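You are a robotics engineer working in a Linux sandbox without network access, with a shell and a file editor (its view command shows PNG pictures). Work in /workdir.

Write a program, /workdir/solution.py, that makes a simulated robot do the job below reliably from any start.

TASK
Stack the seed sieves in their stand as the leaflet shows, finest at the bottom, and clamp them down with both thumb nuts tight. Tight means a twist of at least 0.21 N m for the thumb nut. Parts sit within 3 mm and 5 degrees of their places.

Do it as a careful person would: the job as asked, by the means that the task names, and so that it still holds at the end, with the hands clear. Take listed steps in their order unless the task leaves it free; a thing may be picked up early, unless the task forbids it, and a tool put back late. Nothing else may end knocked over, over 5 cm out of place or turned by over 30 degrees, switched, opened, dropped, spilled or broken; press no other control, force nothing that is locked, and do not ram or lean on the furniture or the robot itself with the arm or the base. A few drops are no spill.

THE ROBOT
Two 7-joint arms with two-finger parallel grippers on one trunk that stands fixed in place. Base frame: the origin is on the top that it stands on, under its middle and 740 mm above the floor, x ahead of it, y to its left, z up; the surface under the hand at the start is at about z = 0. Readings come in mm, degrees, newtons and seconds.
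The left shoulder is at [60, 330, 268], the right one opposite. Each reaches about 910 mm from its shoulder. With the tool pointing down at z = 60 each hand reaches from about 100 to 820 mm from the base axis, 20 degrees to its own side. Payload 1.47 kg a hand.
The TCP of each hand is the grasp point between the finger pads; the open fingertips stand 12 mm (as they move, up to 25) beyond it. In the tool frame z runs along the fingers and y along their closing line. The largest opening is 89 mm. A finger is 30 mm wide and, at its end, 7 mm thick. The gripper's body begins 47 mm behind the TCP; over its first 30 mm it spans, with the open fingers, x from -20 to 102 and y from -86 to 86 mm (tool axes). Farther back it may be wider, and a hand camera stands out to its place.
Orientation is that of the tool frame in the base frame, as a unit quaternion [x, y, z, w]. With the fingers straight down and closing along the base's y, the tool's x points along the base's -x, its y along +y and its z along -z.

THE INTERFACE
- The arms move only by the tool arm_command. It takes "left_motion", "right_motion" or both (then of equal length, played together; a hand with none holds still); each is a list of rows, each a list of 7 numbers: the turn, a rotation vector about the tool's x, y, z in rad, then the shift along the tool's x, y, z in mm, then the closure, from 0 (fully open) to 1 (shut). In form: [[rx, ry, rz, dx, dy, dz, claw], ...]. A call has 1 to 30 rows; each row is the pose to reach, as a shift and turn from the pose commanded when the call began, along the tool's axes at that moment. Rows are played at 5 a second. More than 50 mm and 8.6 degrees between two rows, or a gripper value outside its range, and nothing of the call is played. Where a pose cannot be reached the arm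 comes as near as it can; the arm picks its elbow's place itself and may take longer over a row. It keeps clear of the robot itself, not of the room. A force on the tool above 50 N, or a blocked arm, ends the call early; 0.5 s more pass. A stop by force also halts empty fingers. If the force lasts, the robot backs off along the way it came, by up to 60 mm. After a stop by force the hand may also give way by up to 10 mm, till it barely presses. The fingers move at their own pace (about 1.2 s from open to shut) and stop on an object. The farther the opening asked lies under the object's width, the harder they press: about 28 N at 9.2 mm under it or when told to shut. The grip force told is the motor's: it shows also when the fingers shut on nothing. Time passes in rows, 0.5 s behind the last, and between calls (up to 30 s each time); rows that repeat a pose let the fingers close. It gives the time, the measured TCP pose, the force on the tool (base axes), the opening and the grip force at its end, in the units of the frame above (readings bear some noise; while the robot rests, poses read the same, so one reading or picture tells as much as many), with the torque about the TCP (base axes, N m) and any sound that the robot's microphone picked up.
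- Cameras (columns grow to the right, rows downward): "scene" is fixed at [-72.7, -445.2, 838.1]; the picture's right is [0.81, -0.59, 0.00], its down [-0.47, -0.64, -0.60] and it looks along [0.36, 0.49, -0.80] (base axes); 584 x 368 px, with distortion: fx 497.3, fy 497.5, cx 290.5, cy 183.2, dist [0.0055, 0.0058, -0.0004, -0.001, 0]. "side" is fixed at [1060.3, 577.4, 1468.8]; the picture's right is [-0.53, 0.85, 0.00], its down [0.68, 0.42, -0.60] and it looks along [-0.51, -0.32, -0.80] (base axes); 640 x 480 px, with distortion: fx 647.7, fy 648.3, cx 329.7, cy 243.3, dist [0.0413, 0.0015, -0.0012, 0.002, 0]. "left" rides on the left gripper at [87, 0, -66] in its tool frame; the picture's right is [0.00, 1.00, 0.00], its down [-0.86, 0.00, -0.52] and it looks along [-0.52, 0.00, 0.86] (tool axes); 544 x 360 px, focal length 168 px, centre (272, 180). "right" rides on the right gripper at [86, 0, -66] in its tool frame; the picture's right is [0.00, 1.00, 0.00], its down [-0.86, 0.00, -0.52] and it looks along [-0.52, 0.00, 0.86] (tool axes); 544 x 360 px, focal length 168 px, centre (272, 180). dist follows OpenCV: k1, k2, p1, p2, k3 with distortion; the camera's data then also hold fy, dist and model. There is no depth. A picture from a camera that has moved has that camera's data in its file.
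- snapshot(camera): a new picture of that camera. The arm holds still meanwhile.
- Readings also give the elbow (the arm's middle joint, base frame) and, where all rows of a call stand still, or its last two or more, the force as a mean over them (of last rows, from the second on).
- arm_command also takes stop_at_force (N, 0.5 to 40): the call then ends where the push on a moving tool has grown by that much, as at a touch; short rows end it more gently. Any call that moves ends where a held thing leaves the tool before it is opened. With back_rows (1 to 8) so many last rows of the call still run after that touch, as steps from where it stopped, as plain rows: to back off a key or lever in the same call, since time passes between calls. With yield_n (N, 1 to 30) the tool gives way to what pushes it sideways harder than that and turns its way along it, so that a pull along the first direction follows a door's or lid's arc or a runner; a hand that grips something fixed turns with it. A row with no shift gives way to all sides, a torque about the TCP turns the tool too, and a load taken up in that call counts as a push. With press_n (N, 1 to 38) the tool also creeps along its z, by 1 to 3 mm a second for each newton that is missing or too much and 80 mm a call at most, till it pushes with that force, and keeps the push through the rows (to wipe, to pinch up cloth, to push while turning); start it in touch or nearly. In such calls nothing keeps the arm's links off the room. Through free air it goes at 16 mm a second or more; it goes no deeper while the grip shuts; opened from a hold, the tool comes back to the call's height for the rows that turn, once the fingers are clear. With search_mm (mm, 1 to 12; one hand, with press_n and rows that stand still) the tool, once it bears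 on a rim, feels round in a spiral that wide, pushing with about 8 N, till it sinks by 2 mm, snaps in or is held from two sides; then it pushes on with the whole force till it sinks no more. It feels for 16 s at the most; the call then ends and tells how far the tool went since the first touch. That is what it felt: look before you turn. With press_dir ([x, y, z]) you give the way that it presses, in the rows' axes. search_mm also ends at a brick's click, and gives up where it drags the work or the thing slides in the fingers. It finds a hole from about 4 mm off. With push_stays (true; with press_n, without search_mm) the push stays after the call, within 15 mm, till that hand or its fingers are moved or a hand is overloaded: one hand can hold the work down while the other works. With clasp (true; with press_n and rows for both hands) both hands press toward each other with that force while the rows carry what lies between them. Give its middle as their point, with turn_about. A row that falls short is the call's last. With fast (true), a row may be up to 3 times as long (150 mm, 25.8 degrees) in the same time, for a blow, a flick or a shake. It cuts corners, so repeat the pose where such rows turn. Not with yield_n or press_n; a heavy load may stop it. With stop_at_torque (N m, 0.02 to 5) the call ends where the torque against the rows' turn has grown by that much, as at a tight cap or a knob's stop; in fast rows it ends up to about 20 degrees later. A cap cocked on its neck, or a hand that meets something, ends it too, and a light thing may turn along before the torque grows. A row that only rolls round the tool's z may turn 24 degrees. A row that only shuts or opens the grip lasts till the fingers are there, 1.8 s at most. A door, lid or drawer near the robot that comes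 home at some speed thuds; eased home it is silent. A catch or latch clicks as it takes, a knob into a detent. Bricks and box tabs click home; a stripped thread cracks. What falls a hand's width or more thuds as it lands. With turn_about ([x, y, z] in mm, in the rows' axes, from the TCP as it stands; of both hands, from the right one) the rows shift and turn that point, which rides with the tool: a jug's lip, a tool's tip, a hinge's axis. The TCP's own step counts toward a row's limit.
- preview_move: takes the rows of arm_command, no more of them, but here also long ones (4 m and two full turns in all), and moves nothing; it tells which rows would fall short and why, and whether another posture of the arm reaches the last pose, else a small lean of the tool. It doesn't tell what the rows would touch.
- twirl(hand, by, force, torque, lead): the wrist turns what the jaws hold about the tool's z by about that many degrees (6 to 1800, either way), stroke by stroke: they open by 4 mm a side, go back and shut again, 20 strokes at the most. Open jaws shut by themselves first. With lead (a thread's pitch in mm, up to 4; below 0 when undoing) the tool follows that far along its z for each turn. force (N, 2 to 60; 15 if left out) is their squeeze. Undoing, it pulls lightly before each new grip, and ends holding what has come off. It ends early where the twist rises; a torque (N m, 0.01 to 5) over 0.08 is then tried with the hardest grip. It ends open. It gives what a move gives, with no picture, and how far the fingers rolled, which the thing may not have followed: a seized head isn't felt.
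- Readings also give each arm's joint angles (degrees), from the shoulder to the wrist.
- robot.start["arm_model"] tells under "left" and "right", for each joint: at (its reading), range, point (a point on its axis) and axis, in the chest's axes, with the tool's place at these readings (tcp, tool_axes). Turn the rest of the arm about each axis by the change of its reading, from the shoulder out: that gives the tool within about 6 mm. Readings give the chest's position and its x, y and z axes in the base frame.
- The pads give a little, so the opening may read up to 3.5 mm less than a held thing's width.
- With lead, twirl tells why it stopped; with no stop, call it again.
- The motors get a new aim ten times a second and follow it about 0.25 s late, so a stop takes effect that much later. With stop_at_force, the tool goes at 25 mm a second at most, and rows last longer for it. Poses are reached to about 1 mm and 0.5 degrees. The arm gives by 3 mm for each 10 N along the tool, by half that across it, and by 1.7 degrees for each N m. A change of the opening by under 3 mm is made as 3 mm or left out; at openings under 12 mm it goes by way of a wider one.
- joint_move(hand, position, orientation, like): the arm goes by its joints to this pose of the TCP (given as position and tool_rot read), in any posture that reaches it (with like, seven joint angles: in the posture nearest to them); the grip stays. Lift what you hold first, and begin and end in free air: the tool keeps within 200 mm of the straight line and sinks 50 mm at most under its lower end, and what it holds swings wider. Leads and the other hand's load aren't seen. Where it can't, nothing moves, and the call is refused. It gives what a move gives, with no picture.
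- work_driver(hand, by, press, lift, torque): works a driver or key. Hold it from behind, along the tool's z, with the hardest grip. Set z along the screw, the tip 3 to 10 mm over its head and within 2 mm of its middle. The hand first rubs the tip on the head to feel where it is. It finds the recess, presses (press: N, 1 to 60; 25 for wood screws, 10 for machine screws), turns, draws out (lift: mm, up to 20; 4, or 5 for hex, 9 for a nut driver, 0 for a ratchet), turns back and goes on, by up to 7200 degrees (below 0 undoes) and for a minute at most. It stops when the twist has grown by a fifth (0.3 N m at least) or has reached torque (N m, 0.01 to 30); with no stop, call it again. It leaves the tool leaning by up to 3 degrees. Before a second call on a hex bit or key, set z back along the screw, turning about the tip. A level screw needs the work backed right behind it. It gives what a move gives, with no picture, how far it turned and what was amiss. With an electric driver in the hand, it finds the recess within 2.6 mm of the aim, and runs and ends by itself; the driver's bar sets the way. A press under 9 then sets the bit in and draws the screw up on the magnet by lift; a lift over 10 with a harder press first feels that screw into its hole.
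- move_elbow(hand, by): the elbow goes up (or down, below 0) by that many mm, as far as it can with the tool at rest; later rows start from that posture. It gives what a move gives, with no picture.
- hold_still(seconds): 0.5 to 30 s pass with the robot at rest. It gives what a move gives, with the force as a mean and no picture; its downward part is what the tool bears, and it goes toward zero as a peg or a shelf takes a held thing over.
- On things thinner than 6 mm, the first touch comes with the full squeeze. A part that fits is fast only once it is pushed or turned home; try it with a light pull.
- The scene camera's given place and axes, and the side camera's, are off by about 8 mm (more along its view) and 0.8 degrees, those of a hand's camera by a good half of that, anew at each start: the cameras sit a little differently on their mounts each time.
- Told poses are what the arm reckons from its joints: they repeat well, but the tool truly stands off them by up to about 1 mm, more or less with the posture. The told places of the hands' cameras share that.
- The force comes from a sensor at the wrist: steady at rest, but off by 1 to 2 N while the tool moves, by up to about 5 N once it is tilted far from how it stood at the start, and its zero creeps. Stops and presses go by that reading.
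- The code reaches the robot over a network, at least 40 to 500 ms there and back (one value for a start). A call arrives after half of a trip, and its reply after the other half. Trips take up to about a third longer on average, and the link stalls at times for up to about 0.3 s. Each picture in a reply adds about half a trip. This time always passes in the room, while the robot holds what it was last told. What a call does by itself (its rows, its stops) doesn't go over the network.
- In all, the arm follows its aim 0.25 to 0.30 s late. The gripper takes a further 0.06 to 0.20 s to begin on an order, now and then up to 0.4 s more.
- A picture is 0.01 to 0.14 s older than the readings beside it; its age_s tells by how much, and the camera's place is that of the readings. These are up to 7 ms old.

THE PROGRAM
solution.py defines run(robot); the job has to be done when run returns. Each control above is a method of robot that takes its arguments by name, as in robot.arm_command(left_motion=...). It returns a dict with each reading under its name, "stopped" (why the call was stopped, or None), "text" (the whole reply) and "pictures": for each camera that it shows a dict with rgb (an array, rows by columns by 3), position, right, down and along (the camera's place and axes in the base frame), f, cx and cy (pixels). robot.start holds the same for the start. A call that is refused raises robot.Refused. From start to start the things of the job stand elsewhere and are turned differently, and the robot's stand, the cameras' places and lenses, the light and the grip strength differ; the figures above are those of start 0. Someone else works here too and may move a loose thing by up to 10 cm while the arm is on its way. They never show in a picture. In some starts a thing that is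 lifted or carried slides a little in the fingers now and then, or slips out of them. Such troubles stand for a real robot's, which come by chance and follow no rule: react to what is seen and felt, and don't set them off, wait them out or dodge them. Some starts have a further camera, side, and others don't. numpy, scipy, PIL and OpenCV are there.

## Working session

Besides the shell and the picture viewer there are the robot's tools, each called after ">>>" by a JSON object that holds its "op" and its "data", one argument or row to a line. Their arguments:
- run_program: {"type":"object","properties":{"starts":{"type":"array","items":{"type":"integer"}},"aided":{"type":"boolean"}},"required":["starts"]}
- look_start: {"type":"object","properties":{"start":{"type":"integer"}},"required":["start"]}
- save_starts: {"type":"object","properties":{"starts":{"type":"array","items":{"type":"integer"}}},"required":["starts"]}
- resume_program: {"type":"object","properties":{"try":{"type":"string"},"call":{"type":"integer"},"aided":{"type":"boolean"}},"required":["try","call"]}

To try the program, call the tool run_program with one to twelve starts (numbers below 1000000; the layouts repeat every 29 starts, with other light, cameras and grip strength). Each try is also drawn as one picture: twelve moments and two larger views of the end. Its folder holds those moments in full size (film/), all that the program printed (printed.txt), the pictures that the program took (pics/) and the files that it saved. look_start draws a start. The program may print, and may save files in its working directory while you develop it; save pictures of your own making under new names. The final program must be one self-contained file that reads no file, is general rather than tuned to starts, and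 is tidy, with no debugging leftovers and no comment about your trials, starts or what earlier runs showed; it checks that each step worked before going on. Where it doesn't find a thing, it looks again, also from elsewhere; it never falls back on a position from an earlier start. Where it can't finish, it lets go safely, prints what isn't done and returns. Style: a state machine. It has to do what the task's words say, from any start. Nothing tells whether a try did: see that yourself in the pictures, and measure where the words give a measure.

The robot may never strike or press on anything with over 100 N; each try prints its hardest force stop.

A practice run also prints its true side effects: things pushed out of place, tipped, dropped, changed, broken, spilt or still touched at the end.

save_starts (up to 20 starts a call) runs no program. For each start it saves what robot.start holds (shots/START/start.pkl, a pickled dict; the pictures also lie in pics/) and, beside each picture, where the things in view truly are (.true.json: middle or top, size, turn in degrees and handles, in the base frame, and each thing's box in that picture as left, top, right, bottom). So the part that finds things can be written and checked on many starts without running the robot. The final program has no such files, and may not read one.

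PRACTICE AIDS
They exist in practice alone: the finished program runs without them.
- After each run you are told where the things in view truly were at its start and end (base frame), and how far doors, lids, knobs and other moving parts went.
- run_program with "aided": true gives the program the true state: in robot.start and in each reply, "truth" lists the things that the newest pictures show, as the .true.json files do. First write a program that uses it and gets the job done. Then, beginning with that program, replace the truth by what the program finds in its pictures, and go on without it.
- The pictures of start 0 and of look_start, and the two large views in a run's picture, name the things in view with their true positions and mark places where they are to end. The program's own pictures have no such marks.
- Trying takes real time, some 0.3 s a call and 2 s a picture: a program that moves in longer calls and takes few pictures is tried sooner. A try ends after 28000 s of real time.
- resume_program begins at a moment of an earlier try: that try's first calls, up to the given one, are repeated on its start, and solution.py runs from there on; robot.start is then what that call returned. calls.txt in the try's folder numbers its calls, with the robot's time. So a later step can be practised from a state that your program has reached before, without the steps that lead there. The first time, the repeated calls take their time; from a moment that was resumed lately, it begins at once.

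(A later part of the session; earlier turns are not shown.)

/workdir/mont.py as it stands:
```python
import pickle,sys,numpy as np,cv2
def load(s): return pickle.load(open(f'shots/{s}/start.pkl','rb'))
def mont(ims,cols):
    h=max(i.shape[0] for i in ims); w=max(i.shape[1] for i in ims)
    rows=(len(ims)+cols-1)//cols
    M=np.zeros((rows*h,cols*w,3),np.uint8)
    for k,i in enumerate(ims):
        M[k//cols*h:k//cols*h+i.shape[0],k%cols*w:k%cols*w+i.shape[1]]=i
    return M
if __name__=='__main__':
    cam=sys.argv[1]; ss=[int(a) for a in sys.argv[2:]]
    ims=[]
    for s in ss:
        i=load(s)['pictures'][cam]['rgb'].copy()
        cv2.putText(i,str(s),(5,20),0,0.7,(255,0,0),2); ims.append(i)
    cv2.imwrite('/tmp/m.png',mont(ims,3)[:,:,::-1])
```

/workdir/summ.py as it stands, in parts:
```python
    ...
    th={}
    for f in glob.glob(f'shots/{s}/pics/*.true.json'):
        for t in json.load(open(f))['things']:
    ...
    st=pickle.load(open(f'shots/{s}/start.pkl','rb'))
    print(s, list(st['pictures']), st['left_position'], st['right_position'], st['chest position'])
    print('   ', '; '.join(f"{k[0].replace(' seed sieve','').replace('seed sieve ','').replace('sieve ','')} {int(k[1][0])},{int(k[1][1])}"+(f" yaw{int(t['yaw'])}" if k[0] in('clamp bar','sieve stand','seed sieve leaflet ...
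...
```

View /tmp/m1.png

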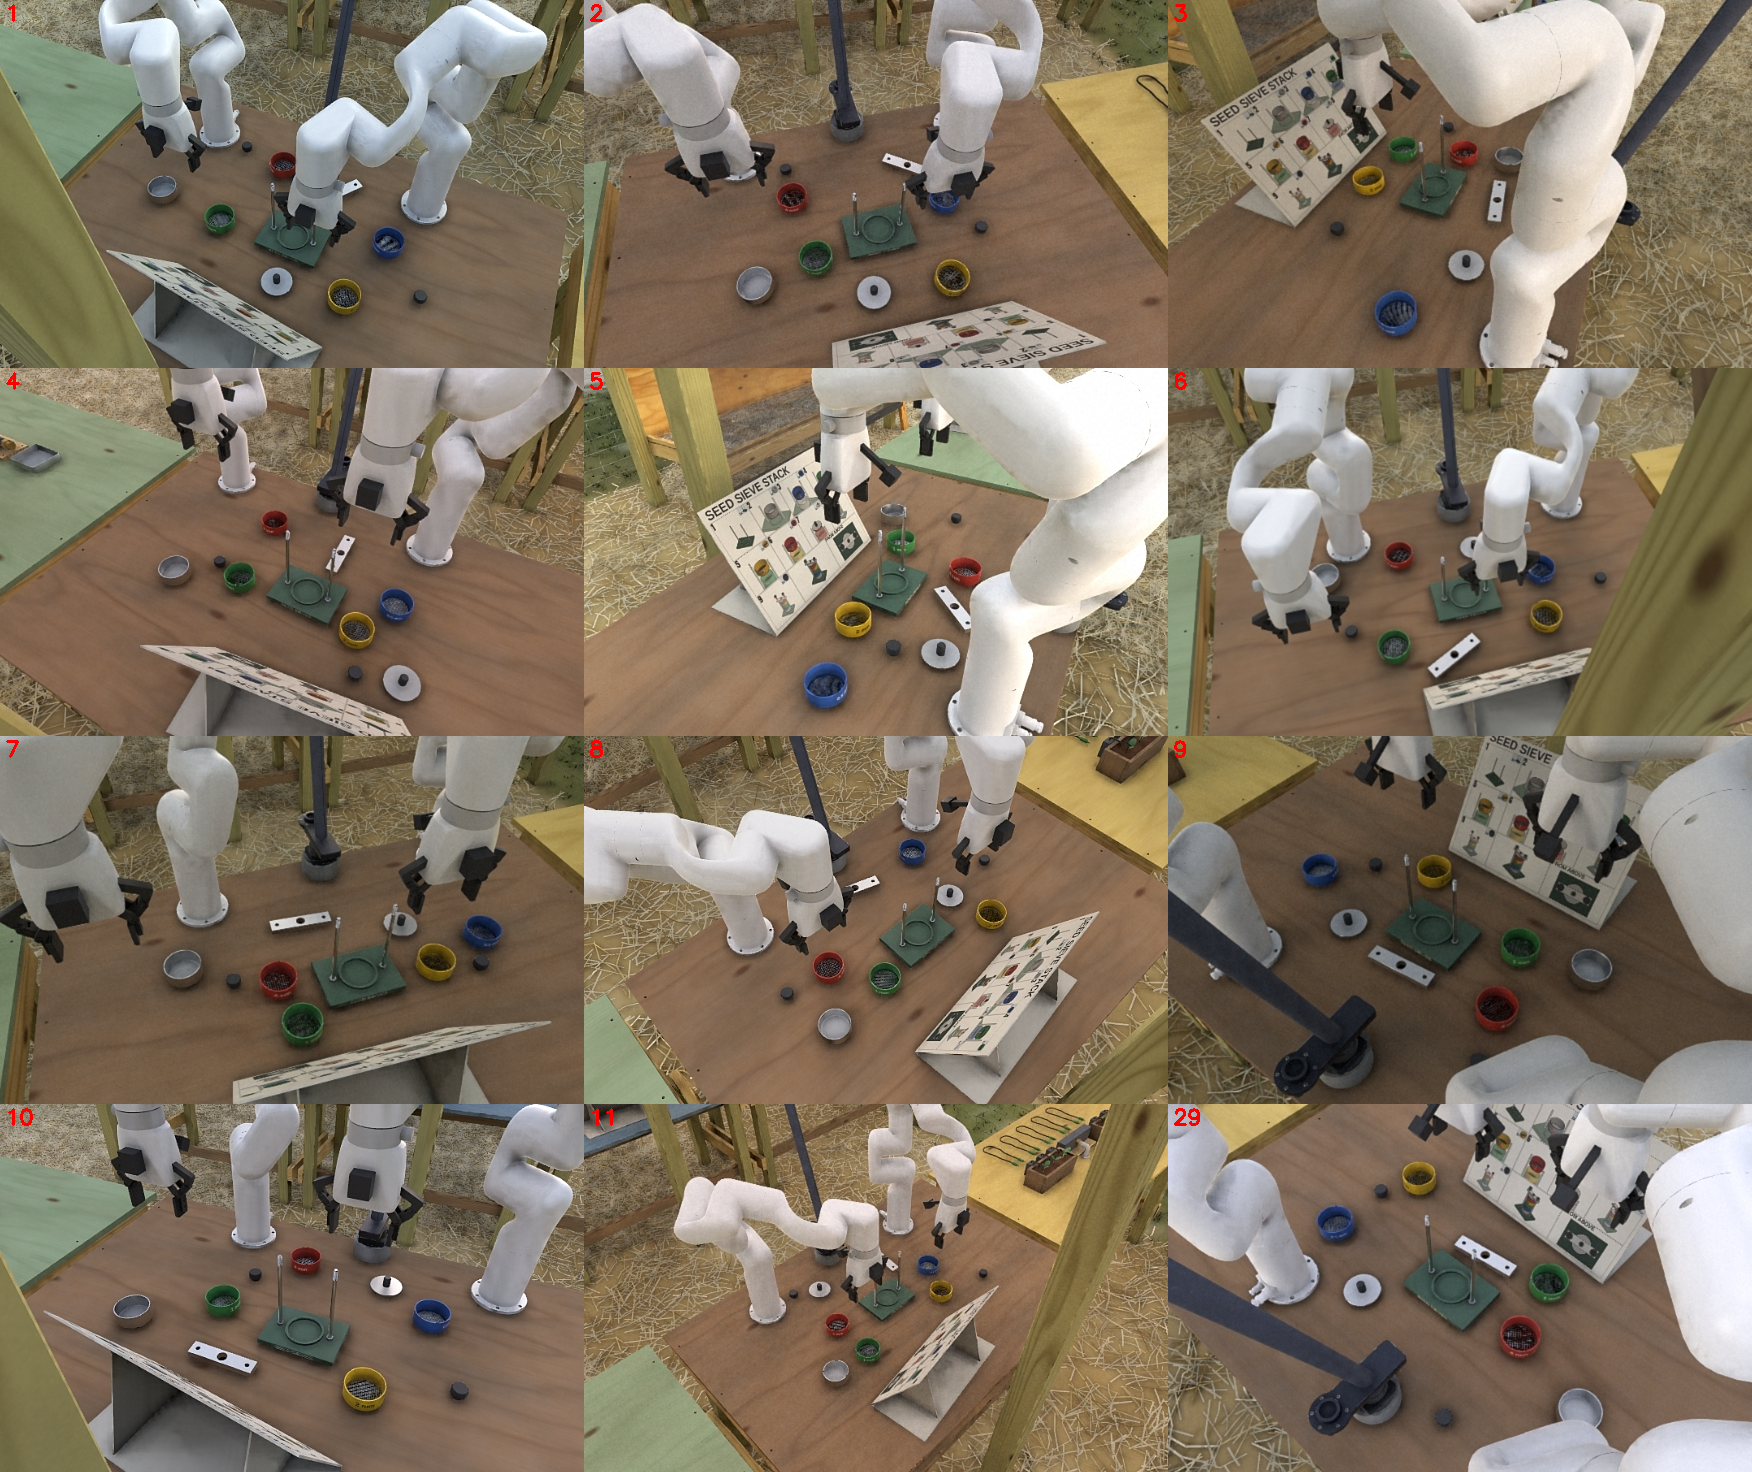

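View /tmp/m.png

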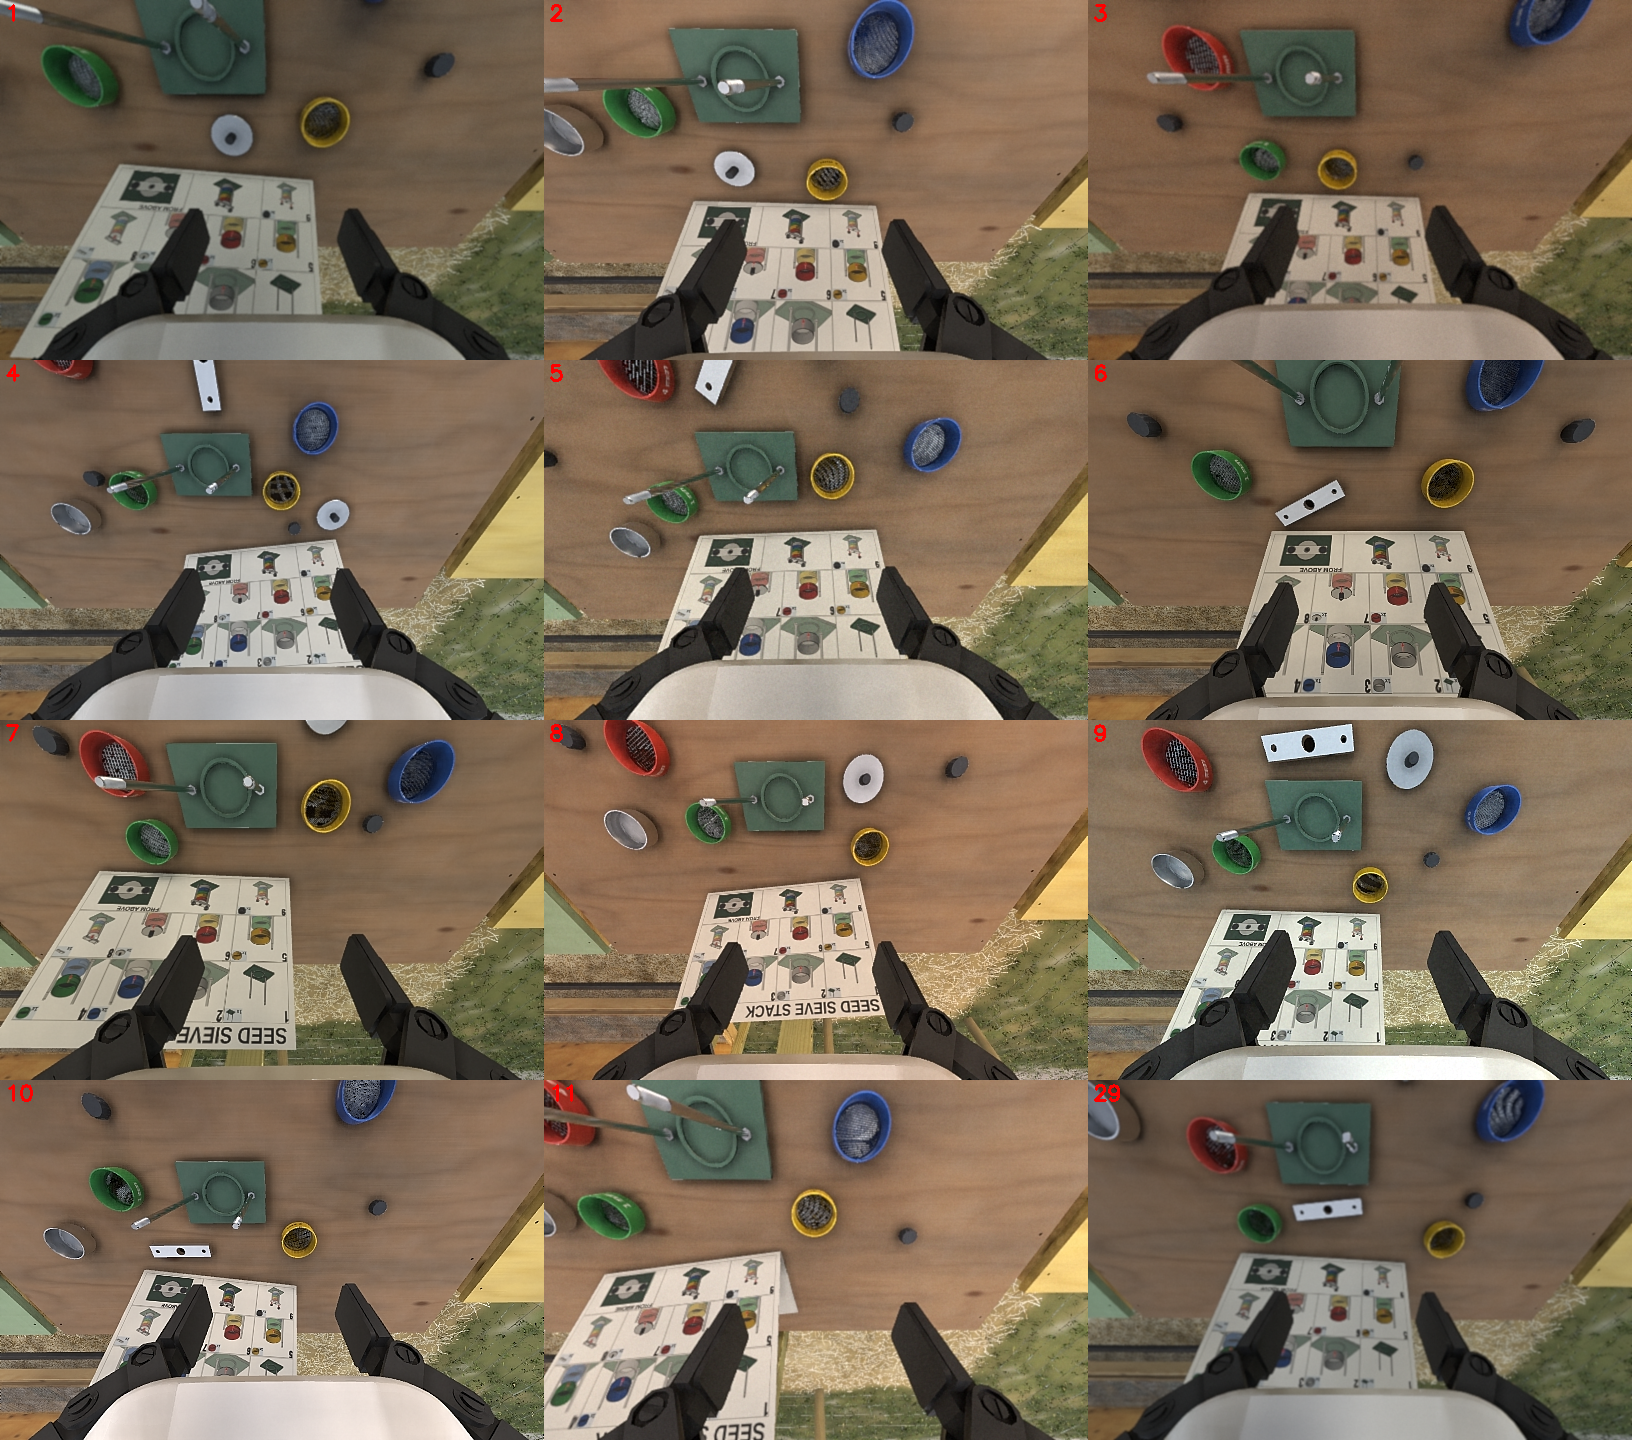

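View /workdir/runs/002_start1/pics/000_scene.png

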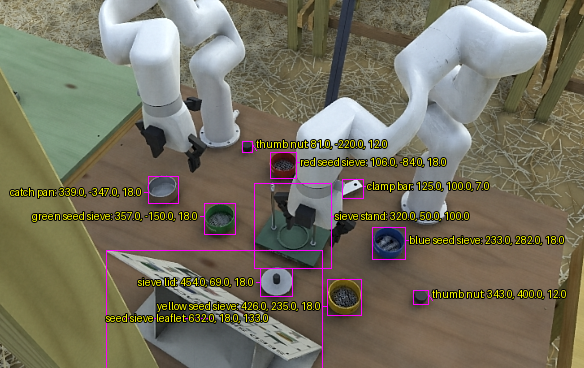

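```bash
cd /workdir; cat > leaf.py <<'E'
import pickle,json,glob,numpy as np,cv2
from mont import *
def truth(s):
    th={}
    for f in glob.glob(f'shots/{s}/pics/*.true.json'):
        for t in json.load(open(f))['things']:
            th[(t['name'],tuple(t['centre']))]=t
    return list(th.values())
def proj(c,P):
    d=np.asarray(P,float)-c['position']
    z=d@c['along']; x=d@c['right']/z; y=d@c['down']/z
    if 'dist' in c:
        k1,k2,p1,p2,k3=c['dist']; r2=x*x+y*y; g=1+k1*r2+k2*r2*r2+k3*r2**3
        x,y=x*g+2*p1*x*y+p2*(r2+2*x*x),y*g+p1*(r2+2*y*y)+2*p2*x*y
    return np.stack([c['f']*x+c['cx'],c.get('fy',c['f'])*y+c['cy']],-1)
if __name__=='__main__':
  ims=[]
  for s in range(29):
    st=load(s); L=[t for t in truth(s) if 'leaflet' in t['name']][0]
    a=np.radians(L['yaw']); ex=np.array([np.cos(a),np.sin(a),0]); ey=np.array([-np.sin(a),np.cos(a),0])
    c=np.array(L['centre']); c[2]=0
    u,v=np.meshgrid(np.linspace(-220,220,330),np.linspace(1.03,-0.03,250))
    P=c+u[...,None]*ex+(-96+v*165)[...,None]*ey+(v*265)[...,None]*np.array([0,0,1])
    cam=st['pictures']['left']
    p=proj(cam,P).astype(np.float32)
    i=cv2.remap(cam['rgb'],p[...,0],p[...,1],cv2.INTER_CUBIC)
    cv2.putText(i,str(s),(5,20),0,0.7,(255,0,0),2); ims.append(i)
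  cv2.imwrite('/tmp/m.png',mont(ims,6)[:,:,::-1])
E
python3 leaf.py
```

```text
(no output)
```

View /tmp/m.png

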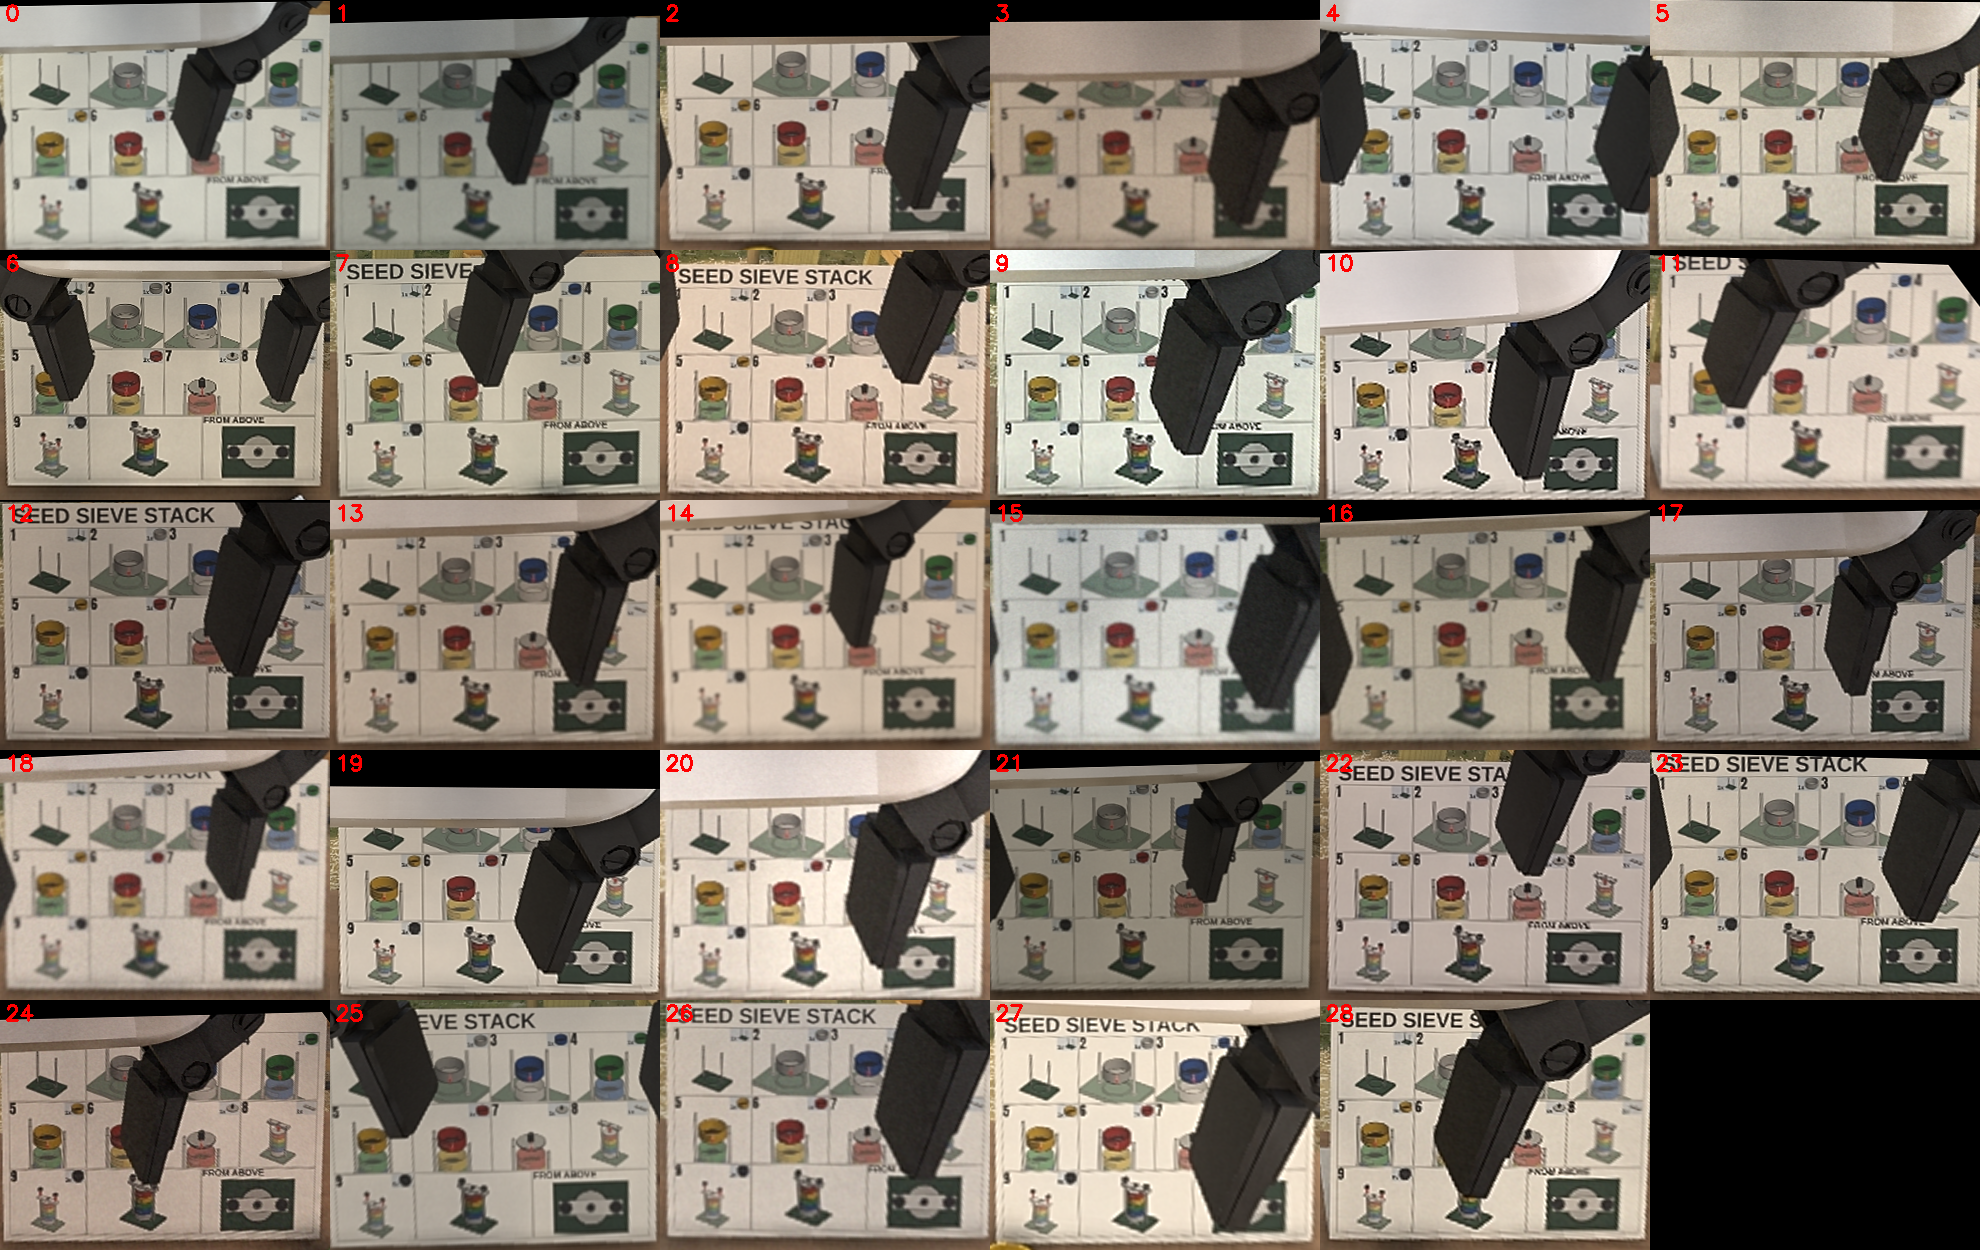

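```bash
mkdir -p /workdir/dev; cd /workdir; cat > dev/xlib.py <<'E'
import numpy as np, cv2, pickle, time
from scipy.spatial.transform import Rotation as Rot
def down(yaw, tilt=0.0):
    """tool pointing down, camera side (tool x) toward base direction yaw; tilt>0 swings fingers toward the camera side"""
    a=np.radians(yaw); x=np.array([np.cos(a),np.sin(a),0]); z=np.array([0,0,-1.]); y=np.cross(z,x)
    return np.column_stack([x,y,z])@Rot.from_rotvec([0,np.radians(tilt),0]).as_matrix()
class X:
    def __init__(s,robot):
        s.r=robot; s.last=robot.start; s.claw={'left':0.,'right':0.}; s.n=0
    def pose(s,h):
        return np.array(s.last[h+'_position'],float), Rot.from_quat(s.last[h+'_tool_rot']).as_matrix()
    def rows(s,h,p,R,claw,step=40,astep=7.5):
        p0,R0=s.pose(h); d=R0.T@(np.array(p,float)-p0); w=Rot.from_matrix(R0.T@R).as_rotvec()
        n=int(max(1,np.ceil(np.linalg.norm(d)/step),np.ceil(np.degrees(np.linalg.norm(w))/astep)))
        return [[*map(float,w*k/n),*map(float,d*k/n),float(claw)] for k in range(1,n+1)]
    def go(s,h,p,R=None,claw=None,step=40,verbose=False,**kw):
        if R is None: R=s.pose(h)[1]
        if claw is None: claw=s.claw[h]
        s.claw[h]=claw
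        rows=s.rows(h,p,R,claw,step)
        t=time.time()
        s.last=s.r.arm_command(**{h+'_motion':rows[:30]},**kw)
        q,Q=s.pose(h)
        print('go',h,np.round(p,1),'err',np.round(q-p,1),np.round(np.degrees(Rot.from_matrix(Q@R.T).as_rotvec()),2),'J',s.last[h+'_joint angles'],'F',s.last[h+'_ft_force'],s.last['stopped'],list(s.last['pictures']),'t',s.last['time'])
        if verbose: print(s.last['text'])
        return s.last
    def jm(s,h,p,R,like=None):
        kw={} if like is None else {'like':like}
        try:
            s.last=s.r.joint_move(hand=h,position=[float(v) for v in p],orientation=[float(v) for v in Rot.from_matrix(R).as_quat()],**kw)
        except s.r.Refused as e:
            print('refused',e); return
        q,Q=s.pose(h)
        print('jm',h,np.round(p,1),'err',np.round(q-p,1),'J',s.last[h+'_joint angles'],s.last['stopped'])
    def snap(s,cam,name=None):
        r=s.r.snapshot(camera=cam); s.n+=1
        pickle.dump(r,open(f'snap_{s.n:03d}_{name or cam}.pkl','wb'))
        return r
    def campose(s,campos,target,up=(0,0,1)):
        """tool pose which puts the camera at campos looking at target (picture's down along -up)"""
        al=np.array(target,float)-campos; al/=np.linalg.norm(al)
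        rt=np.cross(al,up); rt/=np.linalg.norm(rt); dn=np.cross(al,rt)
        C=np.column_stack([[0,1,0],[-0.856,0,-0.517],[-0.517,0,0.856]])
        R=Rot.from_matrix(np.column_stack([rt,dn,al])@C.T).as_matrix()
        return np.array(campos)-R@np.array([86.5,0,-66]),R
E
cat > solution.py <<'E'
import sys; sys.path.insert(0,'/workdir/dev')
from xlib import *
import os
def run(robot):
    print(os.getcwd(), os.listdir('.'))
    x=X(robot)
    print(robot.start.get('truth'))
    x.go('right',[300,-400,330],down(180),verbose=True)
    print([k for k in x.last])
    r=x.snap('right'); print(r['text']); print([k for k in r])
    x.go('left',[330,50,260],down(180)); x.snap('left')
    x.go('left',[330,50,260],down(135)); x.snap('left')
    x.go('left',[330,50,260],down(90)); x.snap('left')
    print(robot.preview_move(left_motion=x.rows('left',[330,50,260],down(-80),0))['text'])
    x.go('left',[330,50,260],down(180))
    print(robot.preview_move(left_motion=x.rows('left',[330,50,260],down(270),0)))
    x.go('left',[330,50,260],down(225)); x.snap('left')
E
```

```text
(no output)
```

>>> {"op": "run_program", "data": {
  "starts": [0],
  "aided": true
}}

```text
start 0: the program ran to its end; ended at 13 s after 13 calls; force stops 0; side effects: none; picture: runs/004_start0/film.png
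truly, at the start (base frame, mm): catch pan middle [223.0, -302.0, 18.0], turned 163.0 degrees; blue seed sieve middle [220.0, 357.0, 18.0], turned -31.0 degrees; green seed sieve middle [411.0, -99.0, 18.0], turned -44.0 degrees; yellow seed sieve middle [446.0, 312.0, 18.0], turned 69.0 degrees; red seed sieve middle [272.0, -130.0, 18.0], turned -56.0 degrees; sieve lid middle [143.0, 189.0, 18.0], turned 20.0 degrees; clamp bar middle [381.0, 50.0, 7.0], turned -84.0 degrees; thumb nut middle [55.0, -126.0, 12.0], turned 141.0 degrees; thumb nut middle [359.0, 356.0, 12.0], turned -163.0 degrees; seed sieve leaflet middle [604.0, 22.0, 133.0], turned -94.0 degrees; sieve stand middle [270.0, 50.0, 100.0], turned -90.0 degrees
truly, at the end (base frame, mm): catch pan middle [223.0, -302.0, 18.0], turned 163.0 degrees; blue seed sieve middle [220.0, 357.0, 18.0], turned -31.0 degrees; green seed sieve middle [411.0, -99.0, 18.0], turned -44.0 degrees; yellow seed sieve middle [446.0, 312.0, 18.0], turned 69.0 degrees; red seed sieve middle [272.0, -130.0, 18.0], turned -56.0 degrees; sieve lid middle [143.0, 189.0, 18.0], turned 20.0 degrees; clamp bar middle [381.0, 50.0, 7.0], turned -84.0 degrees; thumb nut middle [55.0, -126.0, 12.0], turned 141.0 degrees; thumb nut middle [359.0, 356.0, 12.0], turned -163.0 degrees; sieve stand middle [270.0, 50.0, 100.0], turned -90.0 degrees; seed sieve leaflet middle [604.0, 22.0, 133.0], turned -94.0 degrees
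.1, -0.2, -0.1] None [] t 3.5
go left [330  50 260] err [ 0.5  0.1 -0.3] [ 0.    0.   -0.03] J [61.8, -17.1, -14.2, 128.7, -4.5, 68.1, -175.2] F [-0.1, 0.0, 0.0] None [] t 5.5
go left [330  50 260] err [ 0.4 -0.3  0. ] [-0.08  0.08  0.16] J [142.5, -70.0, -59.9, 123.0, -56.1, 102.0, -175.1] F [0.0, 0.0, -0.1] None [] t 7.5
left hand would fall short: row 3, 4, 5, 6, 7, 8, 9, 10, 11, 12, 13, 14, 15, 16, 17, 18, 19, 20, 21, 22, 23 (row 3: joint 1, 7 at its end (1 is at the shoulder); short by 0.0 mm and 6.0 degrees; another posture of the arm reaches the last pose)
go left [330  50 260] err [0.2 0.4 0.2] [ 0.34 -0.    0.  ] J [130.9, -52.0, -61.8, 124.9, -44.1, 87.6, -95.5] F [-0.2, -0.3, 0.1] None [] t 10.7
{'stopped': None, 'text': 'every row is in reach', 'every row is in reach': '', 'truth': [{'name': 'catch pan', 'centre': [223.0, -302.0, 18.0], 'size': [78.0, 78.0, 36.0], 'yaw': 163.0, 'tilt': 0, 'foot_top_z': [0.0, 36.0]}, {'name': 'blue seed sieve', 'centre': [220.0, 357.0, 18.0], 'size': [78.0, 78.0, 36.0], 'yaw': -31.0, 'tilt': 0, 'foot_top_z': [0.0, 36.0]}, {'name': 'green seed sieve', 'centre': [411.0, -99.0, 18.0], 'size': [78.0, 78.0, 36.0], 'yaw': -44.0, 'tilt': 0, 'foot_top_z': [0.0, 36.0]}, {'name': 'yellow seed sieve', 'centre': [446.0, 312.0, 18.0], 'size': [78.0, 78.0, 36.0], 'yaw': 69.0, 'tilt': 0, 'foot_top_z': [0.0, 36.0]}, {'name': 'red seed sieve', 'centre': [272.0, -130.0, 18.0], 'size': [78.0, 78.0, 36.0], 'yaw': -56.0, 'tilt': 0, 'foot_top_z': [0.0, 36.0]}, {'name': 'sieve lid', 'centre': [143.0, 189.0, 18.0], 'size': [78.0, 78.0, 35.0], 'yaw': 20.0, 'tilt': 0, 'foot_top_z': [0.0, 35.0]}, {'name': 'clamp bar', 'centre': [381.0, 50.0, 7.0], 'size': [144.0, 32.0, 14.0], 'yaw': -84.0, 'tilt': 0, 'foot_top_z': [0.0, 14.0]}, {'name': 'thumb nut', 'centre':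 [55.0, -126.0, 12.0], 'size': [32.0, 32.0, 23.0], 'yaw': 141.0, 'tilt': 0, 'foot_top_z': [0.0, 23.0]}, {'name': 'thumb nut', 'centre': [359.0, 356.0, 12.0], 'size': [32.0, 32.0, 23.0], 'yaw': -163.0, 'tilt': 0, 'foot_top_z': [0.0, 23.0]}, {'name': 'sieve stand', 'centre': [270.0, 50.0, 100.0], 'size': [170.0, 120.0, 200.0], 'yaw': -90.0, 'tilt': 0, 'foot_top_z': [0.0, 200.0]}, {'name': 'seed sieve leaflet', 'centre': [604.0, 22.0, 133.0], 'size': [420.0, 193.0, 265.0], 'yaw': -94.0, 'tilt': 0, 'foot_top_z': [0.0, 265.0]}], 'pictures': {}}
go left [330  50 260] err [-0.3 -0.5  0.5] [-0.04  0.11  0.03] J [123.3, -42.7, -60.2, 126.1, -36.5, 80.7, -57.0] F [0.1, 0.3, 0.0] None [] t 12.7
```

```bash
cd /workdir; ls -R runs/004_start0; cut -c1-400 runs/004_start0/printed.txt | head -50; cat runs/004_start0/calls.txt | cut -c1-200
```

```text
runs/004_start0:
calls.txt
film
film.png
pics
printed.txt
snap_001_right.pkl
snap_002_left.pkl
snap_003_left.pkl
snap_004_left.pkl
snap_005_left.pkl
solution.py

runs/004_start0/film:
00_0s.png
01_0s.png
02_6s.png
03_6s.png
04_6s.png
05_6s.png
06_11s.png
07_11s.png
08_11s.png
09_11s.png
10_13s.png
11_13s.png

runs/004_start0/pics:
000_left.json
000_left.png
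000_right.json
000_right.png
000_scene.json
000_scene.png
000_side.json
000_side.png
002_right.json
002_right.png
004_left.json
004_left.png
007_left.json
007_left.png
009_left.json
009_left.png
015_left.json
015_left.png
/workdir/runs/004_start0 ['.link', 'solution.py', 'printed.txt', 'pics']
[{'name': 'catch pan', 'centre': [223.0, -302.0, 18.0], 'size': [78.0, 78.0, 36.0], 'yaw': 163.0, 'tilt': 0, 'foot_top_z': [0.0, 36.0]}, {'name': 'blue seed sieve', 'centre': [220.0, 357.0, 18.0], 'size': [78.0, 78.0, 36.0], 'yaw': -31.0, 'tilt': 0, 'foot_top_z': [0.0, 36.0]}, {'name': 'green seed sieve', 'centre': [411.0, -99.0, 18.0], 'size': [78.0, 78.0, 36.0], 'yaw': -44.0, 'tilt': 0, 'foot_to
go right [ 300 -400  330] err [-0.3 -0.1 -0.5] [ 0.23 -0.23  0.  ] J [54.1, -66.4, -35.1, 134.2, -33.0, 104.8, -151.2] F [0.0, -0.1, 0.2] None [] t 2.0
time: 2.0
left_position: [446.8, 120.0, 269.2]
left_tool_rot: [0.0, 1.0, 0.0, 0.0]
left_ft_force: [0.0, 0.0, 0.1]
left_torque: [-0.01, 0.0, 0.0]
left_opening: 88.9
left_grip_force: 0.1
left_joint angles: [40.7, -7.2, -11.6, 117.8, -1.5, 69.2, -150.3]
left_elbow: [78.0, 328.8, 565.1]
right_position: [299.7, -400.1, 329.5]
right_tool_rot: [0.0, 1.0, 0.002, 0.002]
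right_ft_force: [0.0, -0.1, 0.2]
right_torque: [0.01, 0.0, 0.0]
right_opening: 88.9
right_grip_force: 0.0
right_joint angles: [54.1, -66.4, -35.1, 134.2, -33.0, 104.8, -151.2]
right_elbow: [-62.8, -550.8, 425.0]
right joints allow a turn about the tool's z of: [360.0, -80.0]
chest position: [0.1, 0.1, 268.1]
chest axes: [[1.0, -0.0001, 0.0], [0.0001, 1.0, 0.0], [0.0, 0.0, 1.0]]
['stopped', 'text', 'time', 'left_position', 'left_tool_rot', 'left_ft_force', 'left_torque', 'left_opening', 'left_grip_force', 'left_joint angles', 'left_elbow', 'right_position', 'right_tool_rot', 'right_ft_force', 'right_torque', 'right_opening', 'right_grip_force', 'right_joint angles', 'right_elbow', "right joints allow a turn about the tool's z of", 'chest position', 'chest axes', 'truth', 
taken
['stopped', 'text', 'taken', 'truth', 'pictures']
go left [330  50 260] err [-0.8  0.1  0.1] [-0.   -0.11  0.  ] J [47.0, -16.8, -0.8, 128.8, -0.3, 67.9, -133.6] F [-0.1, -0.2, -0.1] None [] t 3.5
go left [330  50 260] err [ 0.5  0.1 -0.3] [ 0.    0.   -0.03] J [61.8, -17.1, -14.2, 128.7, -4.5, 68.1, -175.2] F [-0.1, 0.0, 0.0] None [] t 5.5
go left [330  50 260] err [ 0.4 -0.3  0. ] [-0.08  0.08  0.16] J [142.5, -70.0, -59.9, 123.0, -56.1, 102.0, -175.1] F [0.0, 0.0, -0.1] None [] t 7.5
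left hand would fall short: row 3, 4, 5, 6, 7, 8, 9, 10, 11, 12, 13, 14, 15, 16, 17, 18, 19, 20, 21, 22, 23 (row 3: joint 1, 7 at its end (1 is at the shoulder); short by 0.0 mm and 6.0 degrees; another posture of the arm reaches the last pose)
go left [330  50 260] err [0.2 0.4 0.2] [ 0.34 -0.    0.  ] J [130.9, -52.0, -61.8, 124.9, -44.1, 87.6, -95.5] F [-0.2, -0.3, 0.1] None [] t 10.7
{'stopped': None, 'text': 'every row is in reach', 'every row is in reach': '', 'truth': [{'name': 'catch pan', 'centre': [223.0, -302.0, 18.0], 'size': [78.0, 78.0, 36.0], 'yaw': 163.0, 'tilt': 0, 'foot_top_z': [0.0, 36.0]}, {'name': 'blue seed sieve', 'centre': [220.0, 357.0, 18.0], 'size': [78.0, 78.0, 36.0], 'yaw': -31.0, 'tilt': 0, 'foot_top_z': [0.0, 36.0]}, {'name': 'green seed sieve', 'cen
go left [330  50 260] err [-0.3 -0.5  0.5] [-0.04  0.11  0.03] J [123.3, -42.7, -60.2, 126.1, -36.5, 80.7, -57.0] F [0.1, 0.3, 0.0] None [] t 12.7
1 2.0 s arm_command
2 2.0 s snapshot
3 3.5 s arm_command
4 3.5 s snapshot
5 5.5 s arm_command
6 5.6 s snapshot
7 7.5 s arm_command
8 7.6 s snapshot
9 7.7 s preview_move
10 10.7 s arm_command
11 10.7 s preview_move
12 12.7 s arm_command
13 12.8 s snapshot
```

View /workdir/runs/004_start0/film.png

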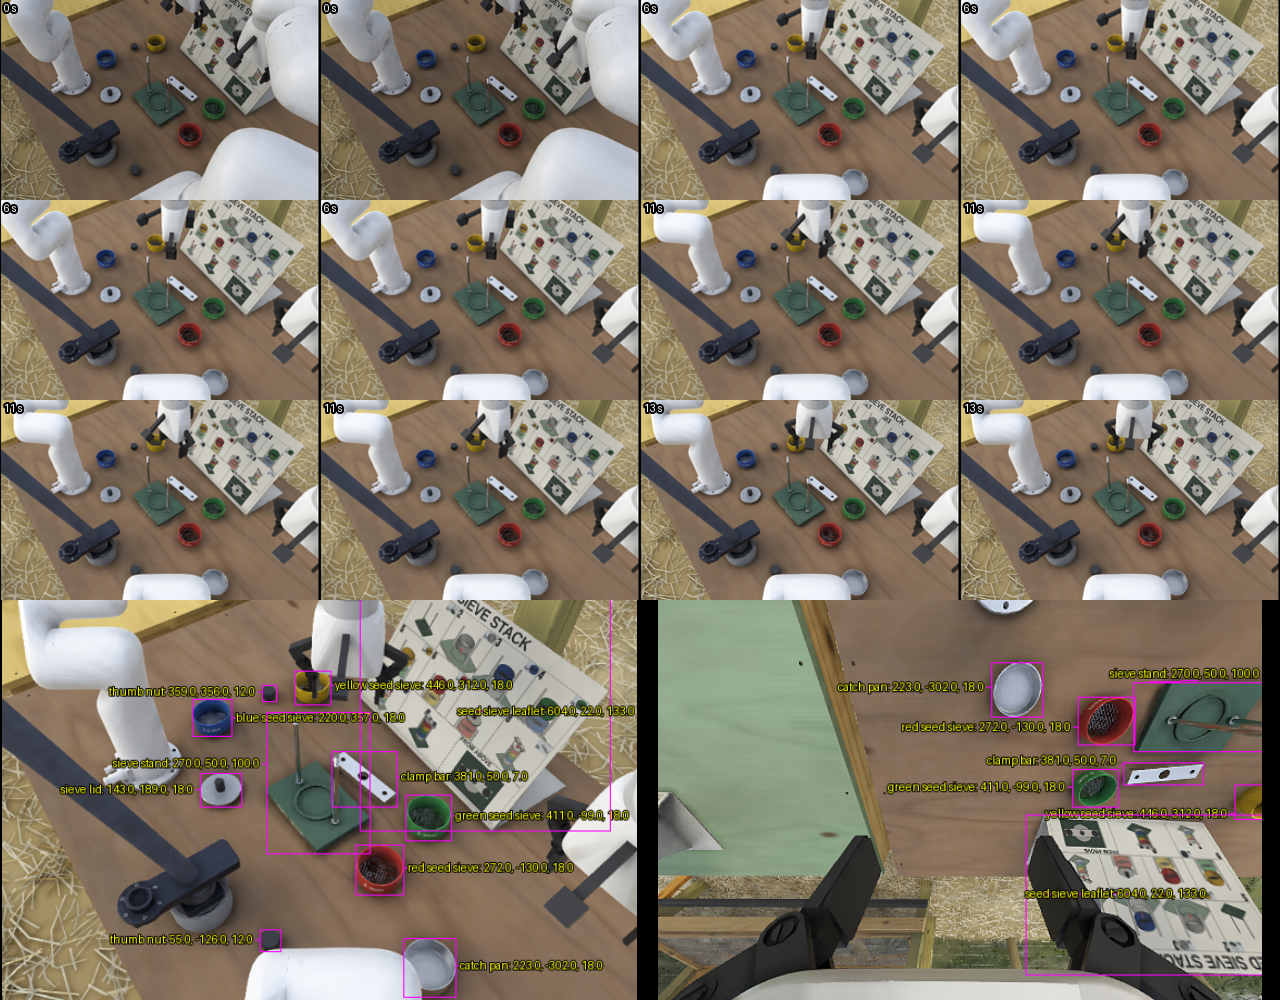

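```bash
cd /workdir; cat > solution.py <<'E'
import sys; sys.path.insert(0,'/workdir/dev')
from xlib import *
import os
def run(robot):
    x=X(robot)
    x.go('right',[300,-400,330],down(180))
    x.go('left',[330,50,300],down(180))
    x.go('left',[330,50,260],down(270)); x.snap('left','stand_top')
    x.go('left',[270,190,260],down(270)); x.snap('left','stand_top2')
    x.go('left',[270,200,200],down(270)); x.snap('left','rod_close')
    x.go('left',[270,190,260],down(270));
    x.go('left',[400,106,260],down(180)); x.snap('left','rod_close2')
    x.go('left',[400,106,160],down(180)); x.snap('left','rod_close3')
    x.go('left',[400,50,70],down(180)); x.snap('left','stand_low')
    x.go('left',[430,50,40],down(180)); x.snap('left','bar')
    x.go('left',[430,50,240],down(180)); 
    x.go('left',[446,312,240],down(180)); 
    x.go('left',[446,312,70],down(180)); x.snap('left','yellow_nut')
    x.go('left',[446,312,25],down(180)); x.snap('left','yellow_pre')
    x.go('left',[446,312,25],down(180),claw=1); x.go('left',[446,312,25],down(180),claw=1,verbose=True); x.snap('left','yellow_grip')
    x.go('left',[446,312,300],down(180)); 
    x.go('left',[330,50,330],down(180)); x.snap('left','yellow_over')
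    p,R=x.campose(np.array([330,-130,330.]),[330,50,330],up=(0,0,1)); print(p,R)
    x.go('right',[330,-300,330],down(90))
    x.snap('right','r1')
    x.go('right',[330,-150,250],down(90))
    x.snap('right','r2')
    x.go('right',[330,-200,300],down(90,60))
    x.snap('right','r3')
    x.go('right',[330,-150,300],down(90,90))
    x.snap('right','r4')
    x.snap('scene');x.snap('side')
E
```

```text
(no output)
```

>>> {"op": "run_program", "data": {
  "starts": [0],
  "aided": true
}}

```text
start 0: the program ran to its end; ended at 40 s after 39 calls; force stops 0; side effects: sieve yellow is still touched; picture: runs/005_start0/film.png
truly, at the start (base frame, mm): catch pan middle [223.0, -302.0, 18.0], turned 163.0 degrees; blue seed sieve middle [220.0, 357.0, 18.0], turned -31.0 degrees; green seed sieve middle [411.0, -99.0, 18.0], turned -44.0 degrees; yellow seed sieve middle [446.0, 312.0, 18.0], turned 69.0 degrees; red seed sieve middle [272.0, -130.0, 18.0], turned -56.0 degrees; sieve lid middle [143.0, 189.0, 18.0], turned 20.0 degrees; clamp bar middle [381.0, 50.0, 7.0], turned -84.0 degrees; thumb nut middle [55.0, -126.0, 12.0], turned 141.0 degrees; thumb nut middle [359.0, 356.0, 12.0], turned -163.0 degrees; seed sieve leaflet middle [604.0, 22.0, 133.0], turned -94.0 degrees; sieve stand middle [270.0, 50.0, 100.0], turned -90.0 degrees
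truly, at the end (base frame, mm): catch pan middle [223.0, -302.0, 18.0], turned 163.0 degrees; blue seed sieve middle [220.0, 357.0, 18.0], turned -31.0 degrees; green seed sieve middle [411.0, -99.0, 18.0], turned -44.0 degrees; yellow seed sieve middle [329.0, 51.0, 322.0], turned 68.0 degrees; red seed sieve middle [272.0, -130.0, 18.0], turned -56.0 degrees; sieve lid middle [143.0, 189.0, 18.0], turned 20.0 degrees; clamp bar middle [381.0, 50.0, 7.0], turned -84.0 degrees; thumb nut middle [55.0, -126.0, 12.0], turned 141.0 degrees; thumb nut middle [359.0, 356.0, 12.0], turned -163.0 degrees; sieve stand middle [270.0, 50.0, 100.0], turned -90.0 degrees; seed sieve leaflet middle [604.0, 22.0, 133.0], turned -94.0 degrees
33.3, 131.7, -12.0, 66.0, -167.1] F [0.2, 0.2, -0.4] None [] t 20.9
go left [446 312  70] err [-0.1 -0.2  0.1] [0.23 0.34 0.34] J [94.5, -36.1, -92.8, 141.7, -50.8, 49.6, -140.0] F [0.3, 0.1, -0.4] None [] t 23.3
go left [446 312  25] err [ 0.6 -0.1 -0.5] [-0.11 -0.11 -0.23] J [104.0, -37.4, -105.8, 141.8, -58.3, 43.2, -136.3] F [-0.2, 0.1, -0.5] None [] t 24.4
go left [446 312  25] err [0.2 0.  1.2] [-0.23 -0.23  0.34] J [103.5, -37.2, -105.4, 141.9, -58.0, 43.2, -136.0] F [0.0, 0.3, 0.3] None [] t 26.0
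go left [446 312  25] err [0.6 0.1 1.2] [-0.11 -0.11 -0.34] J [103.7, -37.4, -105.4, 141.7, -58.0, 43.5, -136.5] F [0.0, -0.2, 4.3] None [] t 26.8
time: 26.8
left_position: [446.6, 312.1, 26.2]
left_tool_rot: [0.003, 1.0, -0.001, 0.001]
left_ft_force: [0.0, -0.2, 4.3]
left_torque: [-0.14, -0.08, -0.01]
left_opening: 77.7
left_grip_force: 27.1
left_joint angles: [103.7, -37.4, -105.4, 141.7, -58.0, 43.5, -136.5]
left_elbow: [154.1, 501.8, 492.0]
right_position: [299.8, -400.1, 329.6]
right_tool_rot: [0.0, 1.0, 0.0, 0.0]
right_ft_force: [0.0, -0.3, 0.0]
right_torque: [0.05, 0.0, 0.0]
right_opening: 88.9
right_grip_force: 0.0
right_joint angles: [54.1, -66.2, -35.1, 134.1, -33.0, 104.9, -151.2]
right_elbow: [-62.9, -551.0, 426.2]
left joints allow a turn about the tool's z of: [40.0, -350.0]
chest position: [0.1, 0.1, 268.1]
chest axes: [[1.0, 0.0, 0.0001], [0.0, 1.0, 0.0], [-0.0001, 0.0, 1.0]]
go left [446 312 300] err [ 0.7 -1.6 -1.9] [0.46 0.11 0.23] J [77.9, -39.9, -56.1, 121.2, -32.6, 85.0, -147.3] F [0.1, 0.2, -0.4] None [] t 28.9
go left [330  50 330] err [0.  0.2 0.5] [-0.23  0.11 -0.11] J [93.1, -23.6, -38.3, 117.6, -14.3, 81.4, -120.8] F [0.9, 0.4, -0.4] None [] t 31.1
[330.         -28.78476518 290.07849902] [[-5.55111512e-17  1.00000000e+00  1.66533454e-16]
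 [-5.16993538e-01 -1.66533454e-16  8.55989300e-01]
 [ 8.55989300e-01  5.55111512e-17  5.16993538e-01]]
go right [ 330 -300  330] err [ 0.7  0.  -0.2] [-0.08  0.08 -0.16] J [33.4, -43.2, -17.8, 134.3, -12.1, 87.7, -69.2] F [0.2, -0.4, 0.0] None [] t 34.1
go right [ 330 -150  250] err [-1.1  0.1 -0.1] [-0.08  0.08  0.08] J [40.6, -29.8, -5.7, 140.8, -3.1, 69.0, -53.4] F [0.4, -0.1, 0.3] None [] t 36.0
go right [ 330 -200  300] err [0.5 0.4 0.2] [ 0.2  -0.11  0.03] J [44.6, -59.1, -48.6, 156.1, 21.8, 60.4, -89.7] F [-0.1, -0.2, 0.1] None [] t 38.4
go right [ 330 -150  300] err [-0.7 -0.7  0.3] [-0.06 -0.06  0.17] J [60.1, -69.2, -71.2, 164.6, 38.0, 47.1, -111.1] F [0.1, -0.1, -0.3] None [] t 39.9
```

```bash
cd /workdir; cat > dev/view.py <<'E'
import sys,glob,pickle,cv2,numpy as np
sys.path.insert(0,'/workdir')
from mont import mont
def loadsnap(f):
    r=pickle.load(open(f,'rb')); return list(r['pictures'].values())[0]
if __name__=='__main__':
    cols=int(sys.argv[1]); sc=float(sys.argv[2]); ims=[]
    for f in sys.argv[3:]:
        i=loadsnap(f)['rgb'].copy() if f.endswith('pkl') else cv2.imread(f)[:,:,::-1].copy()
        i=cv2.resize(i,None,fx=sc,fy=sc,interpolation=cv2.INTER_CUBIC if sc>1 else cv2.INTER_AREA)
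        cv2.putText(i,f.split('/')[-1][:-4],(5,16),0,0.5,(255,0,0),1); ims.append(i)
    cv2.imwrite('/tmp/m.png',mont(ims,cols)[:,:,::-1])
E
python3 dev/view.py 3 1.2 runs/005_start0/snap_00*.pkl; cp /tmp/m.png /tmp/m1.png;  python3 dev/view.py 3 1.2 runs/005_start0/snap_01*.pkl
```

```text
(no output)
```

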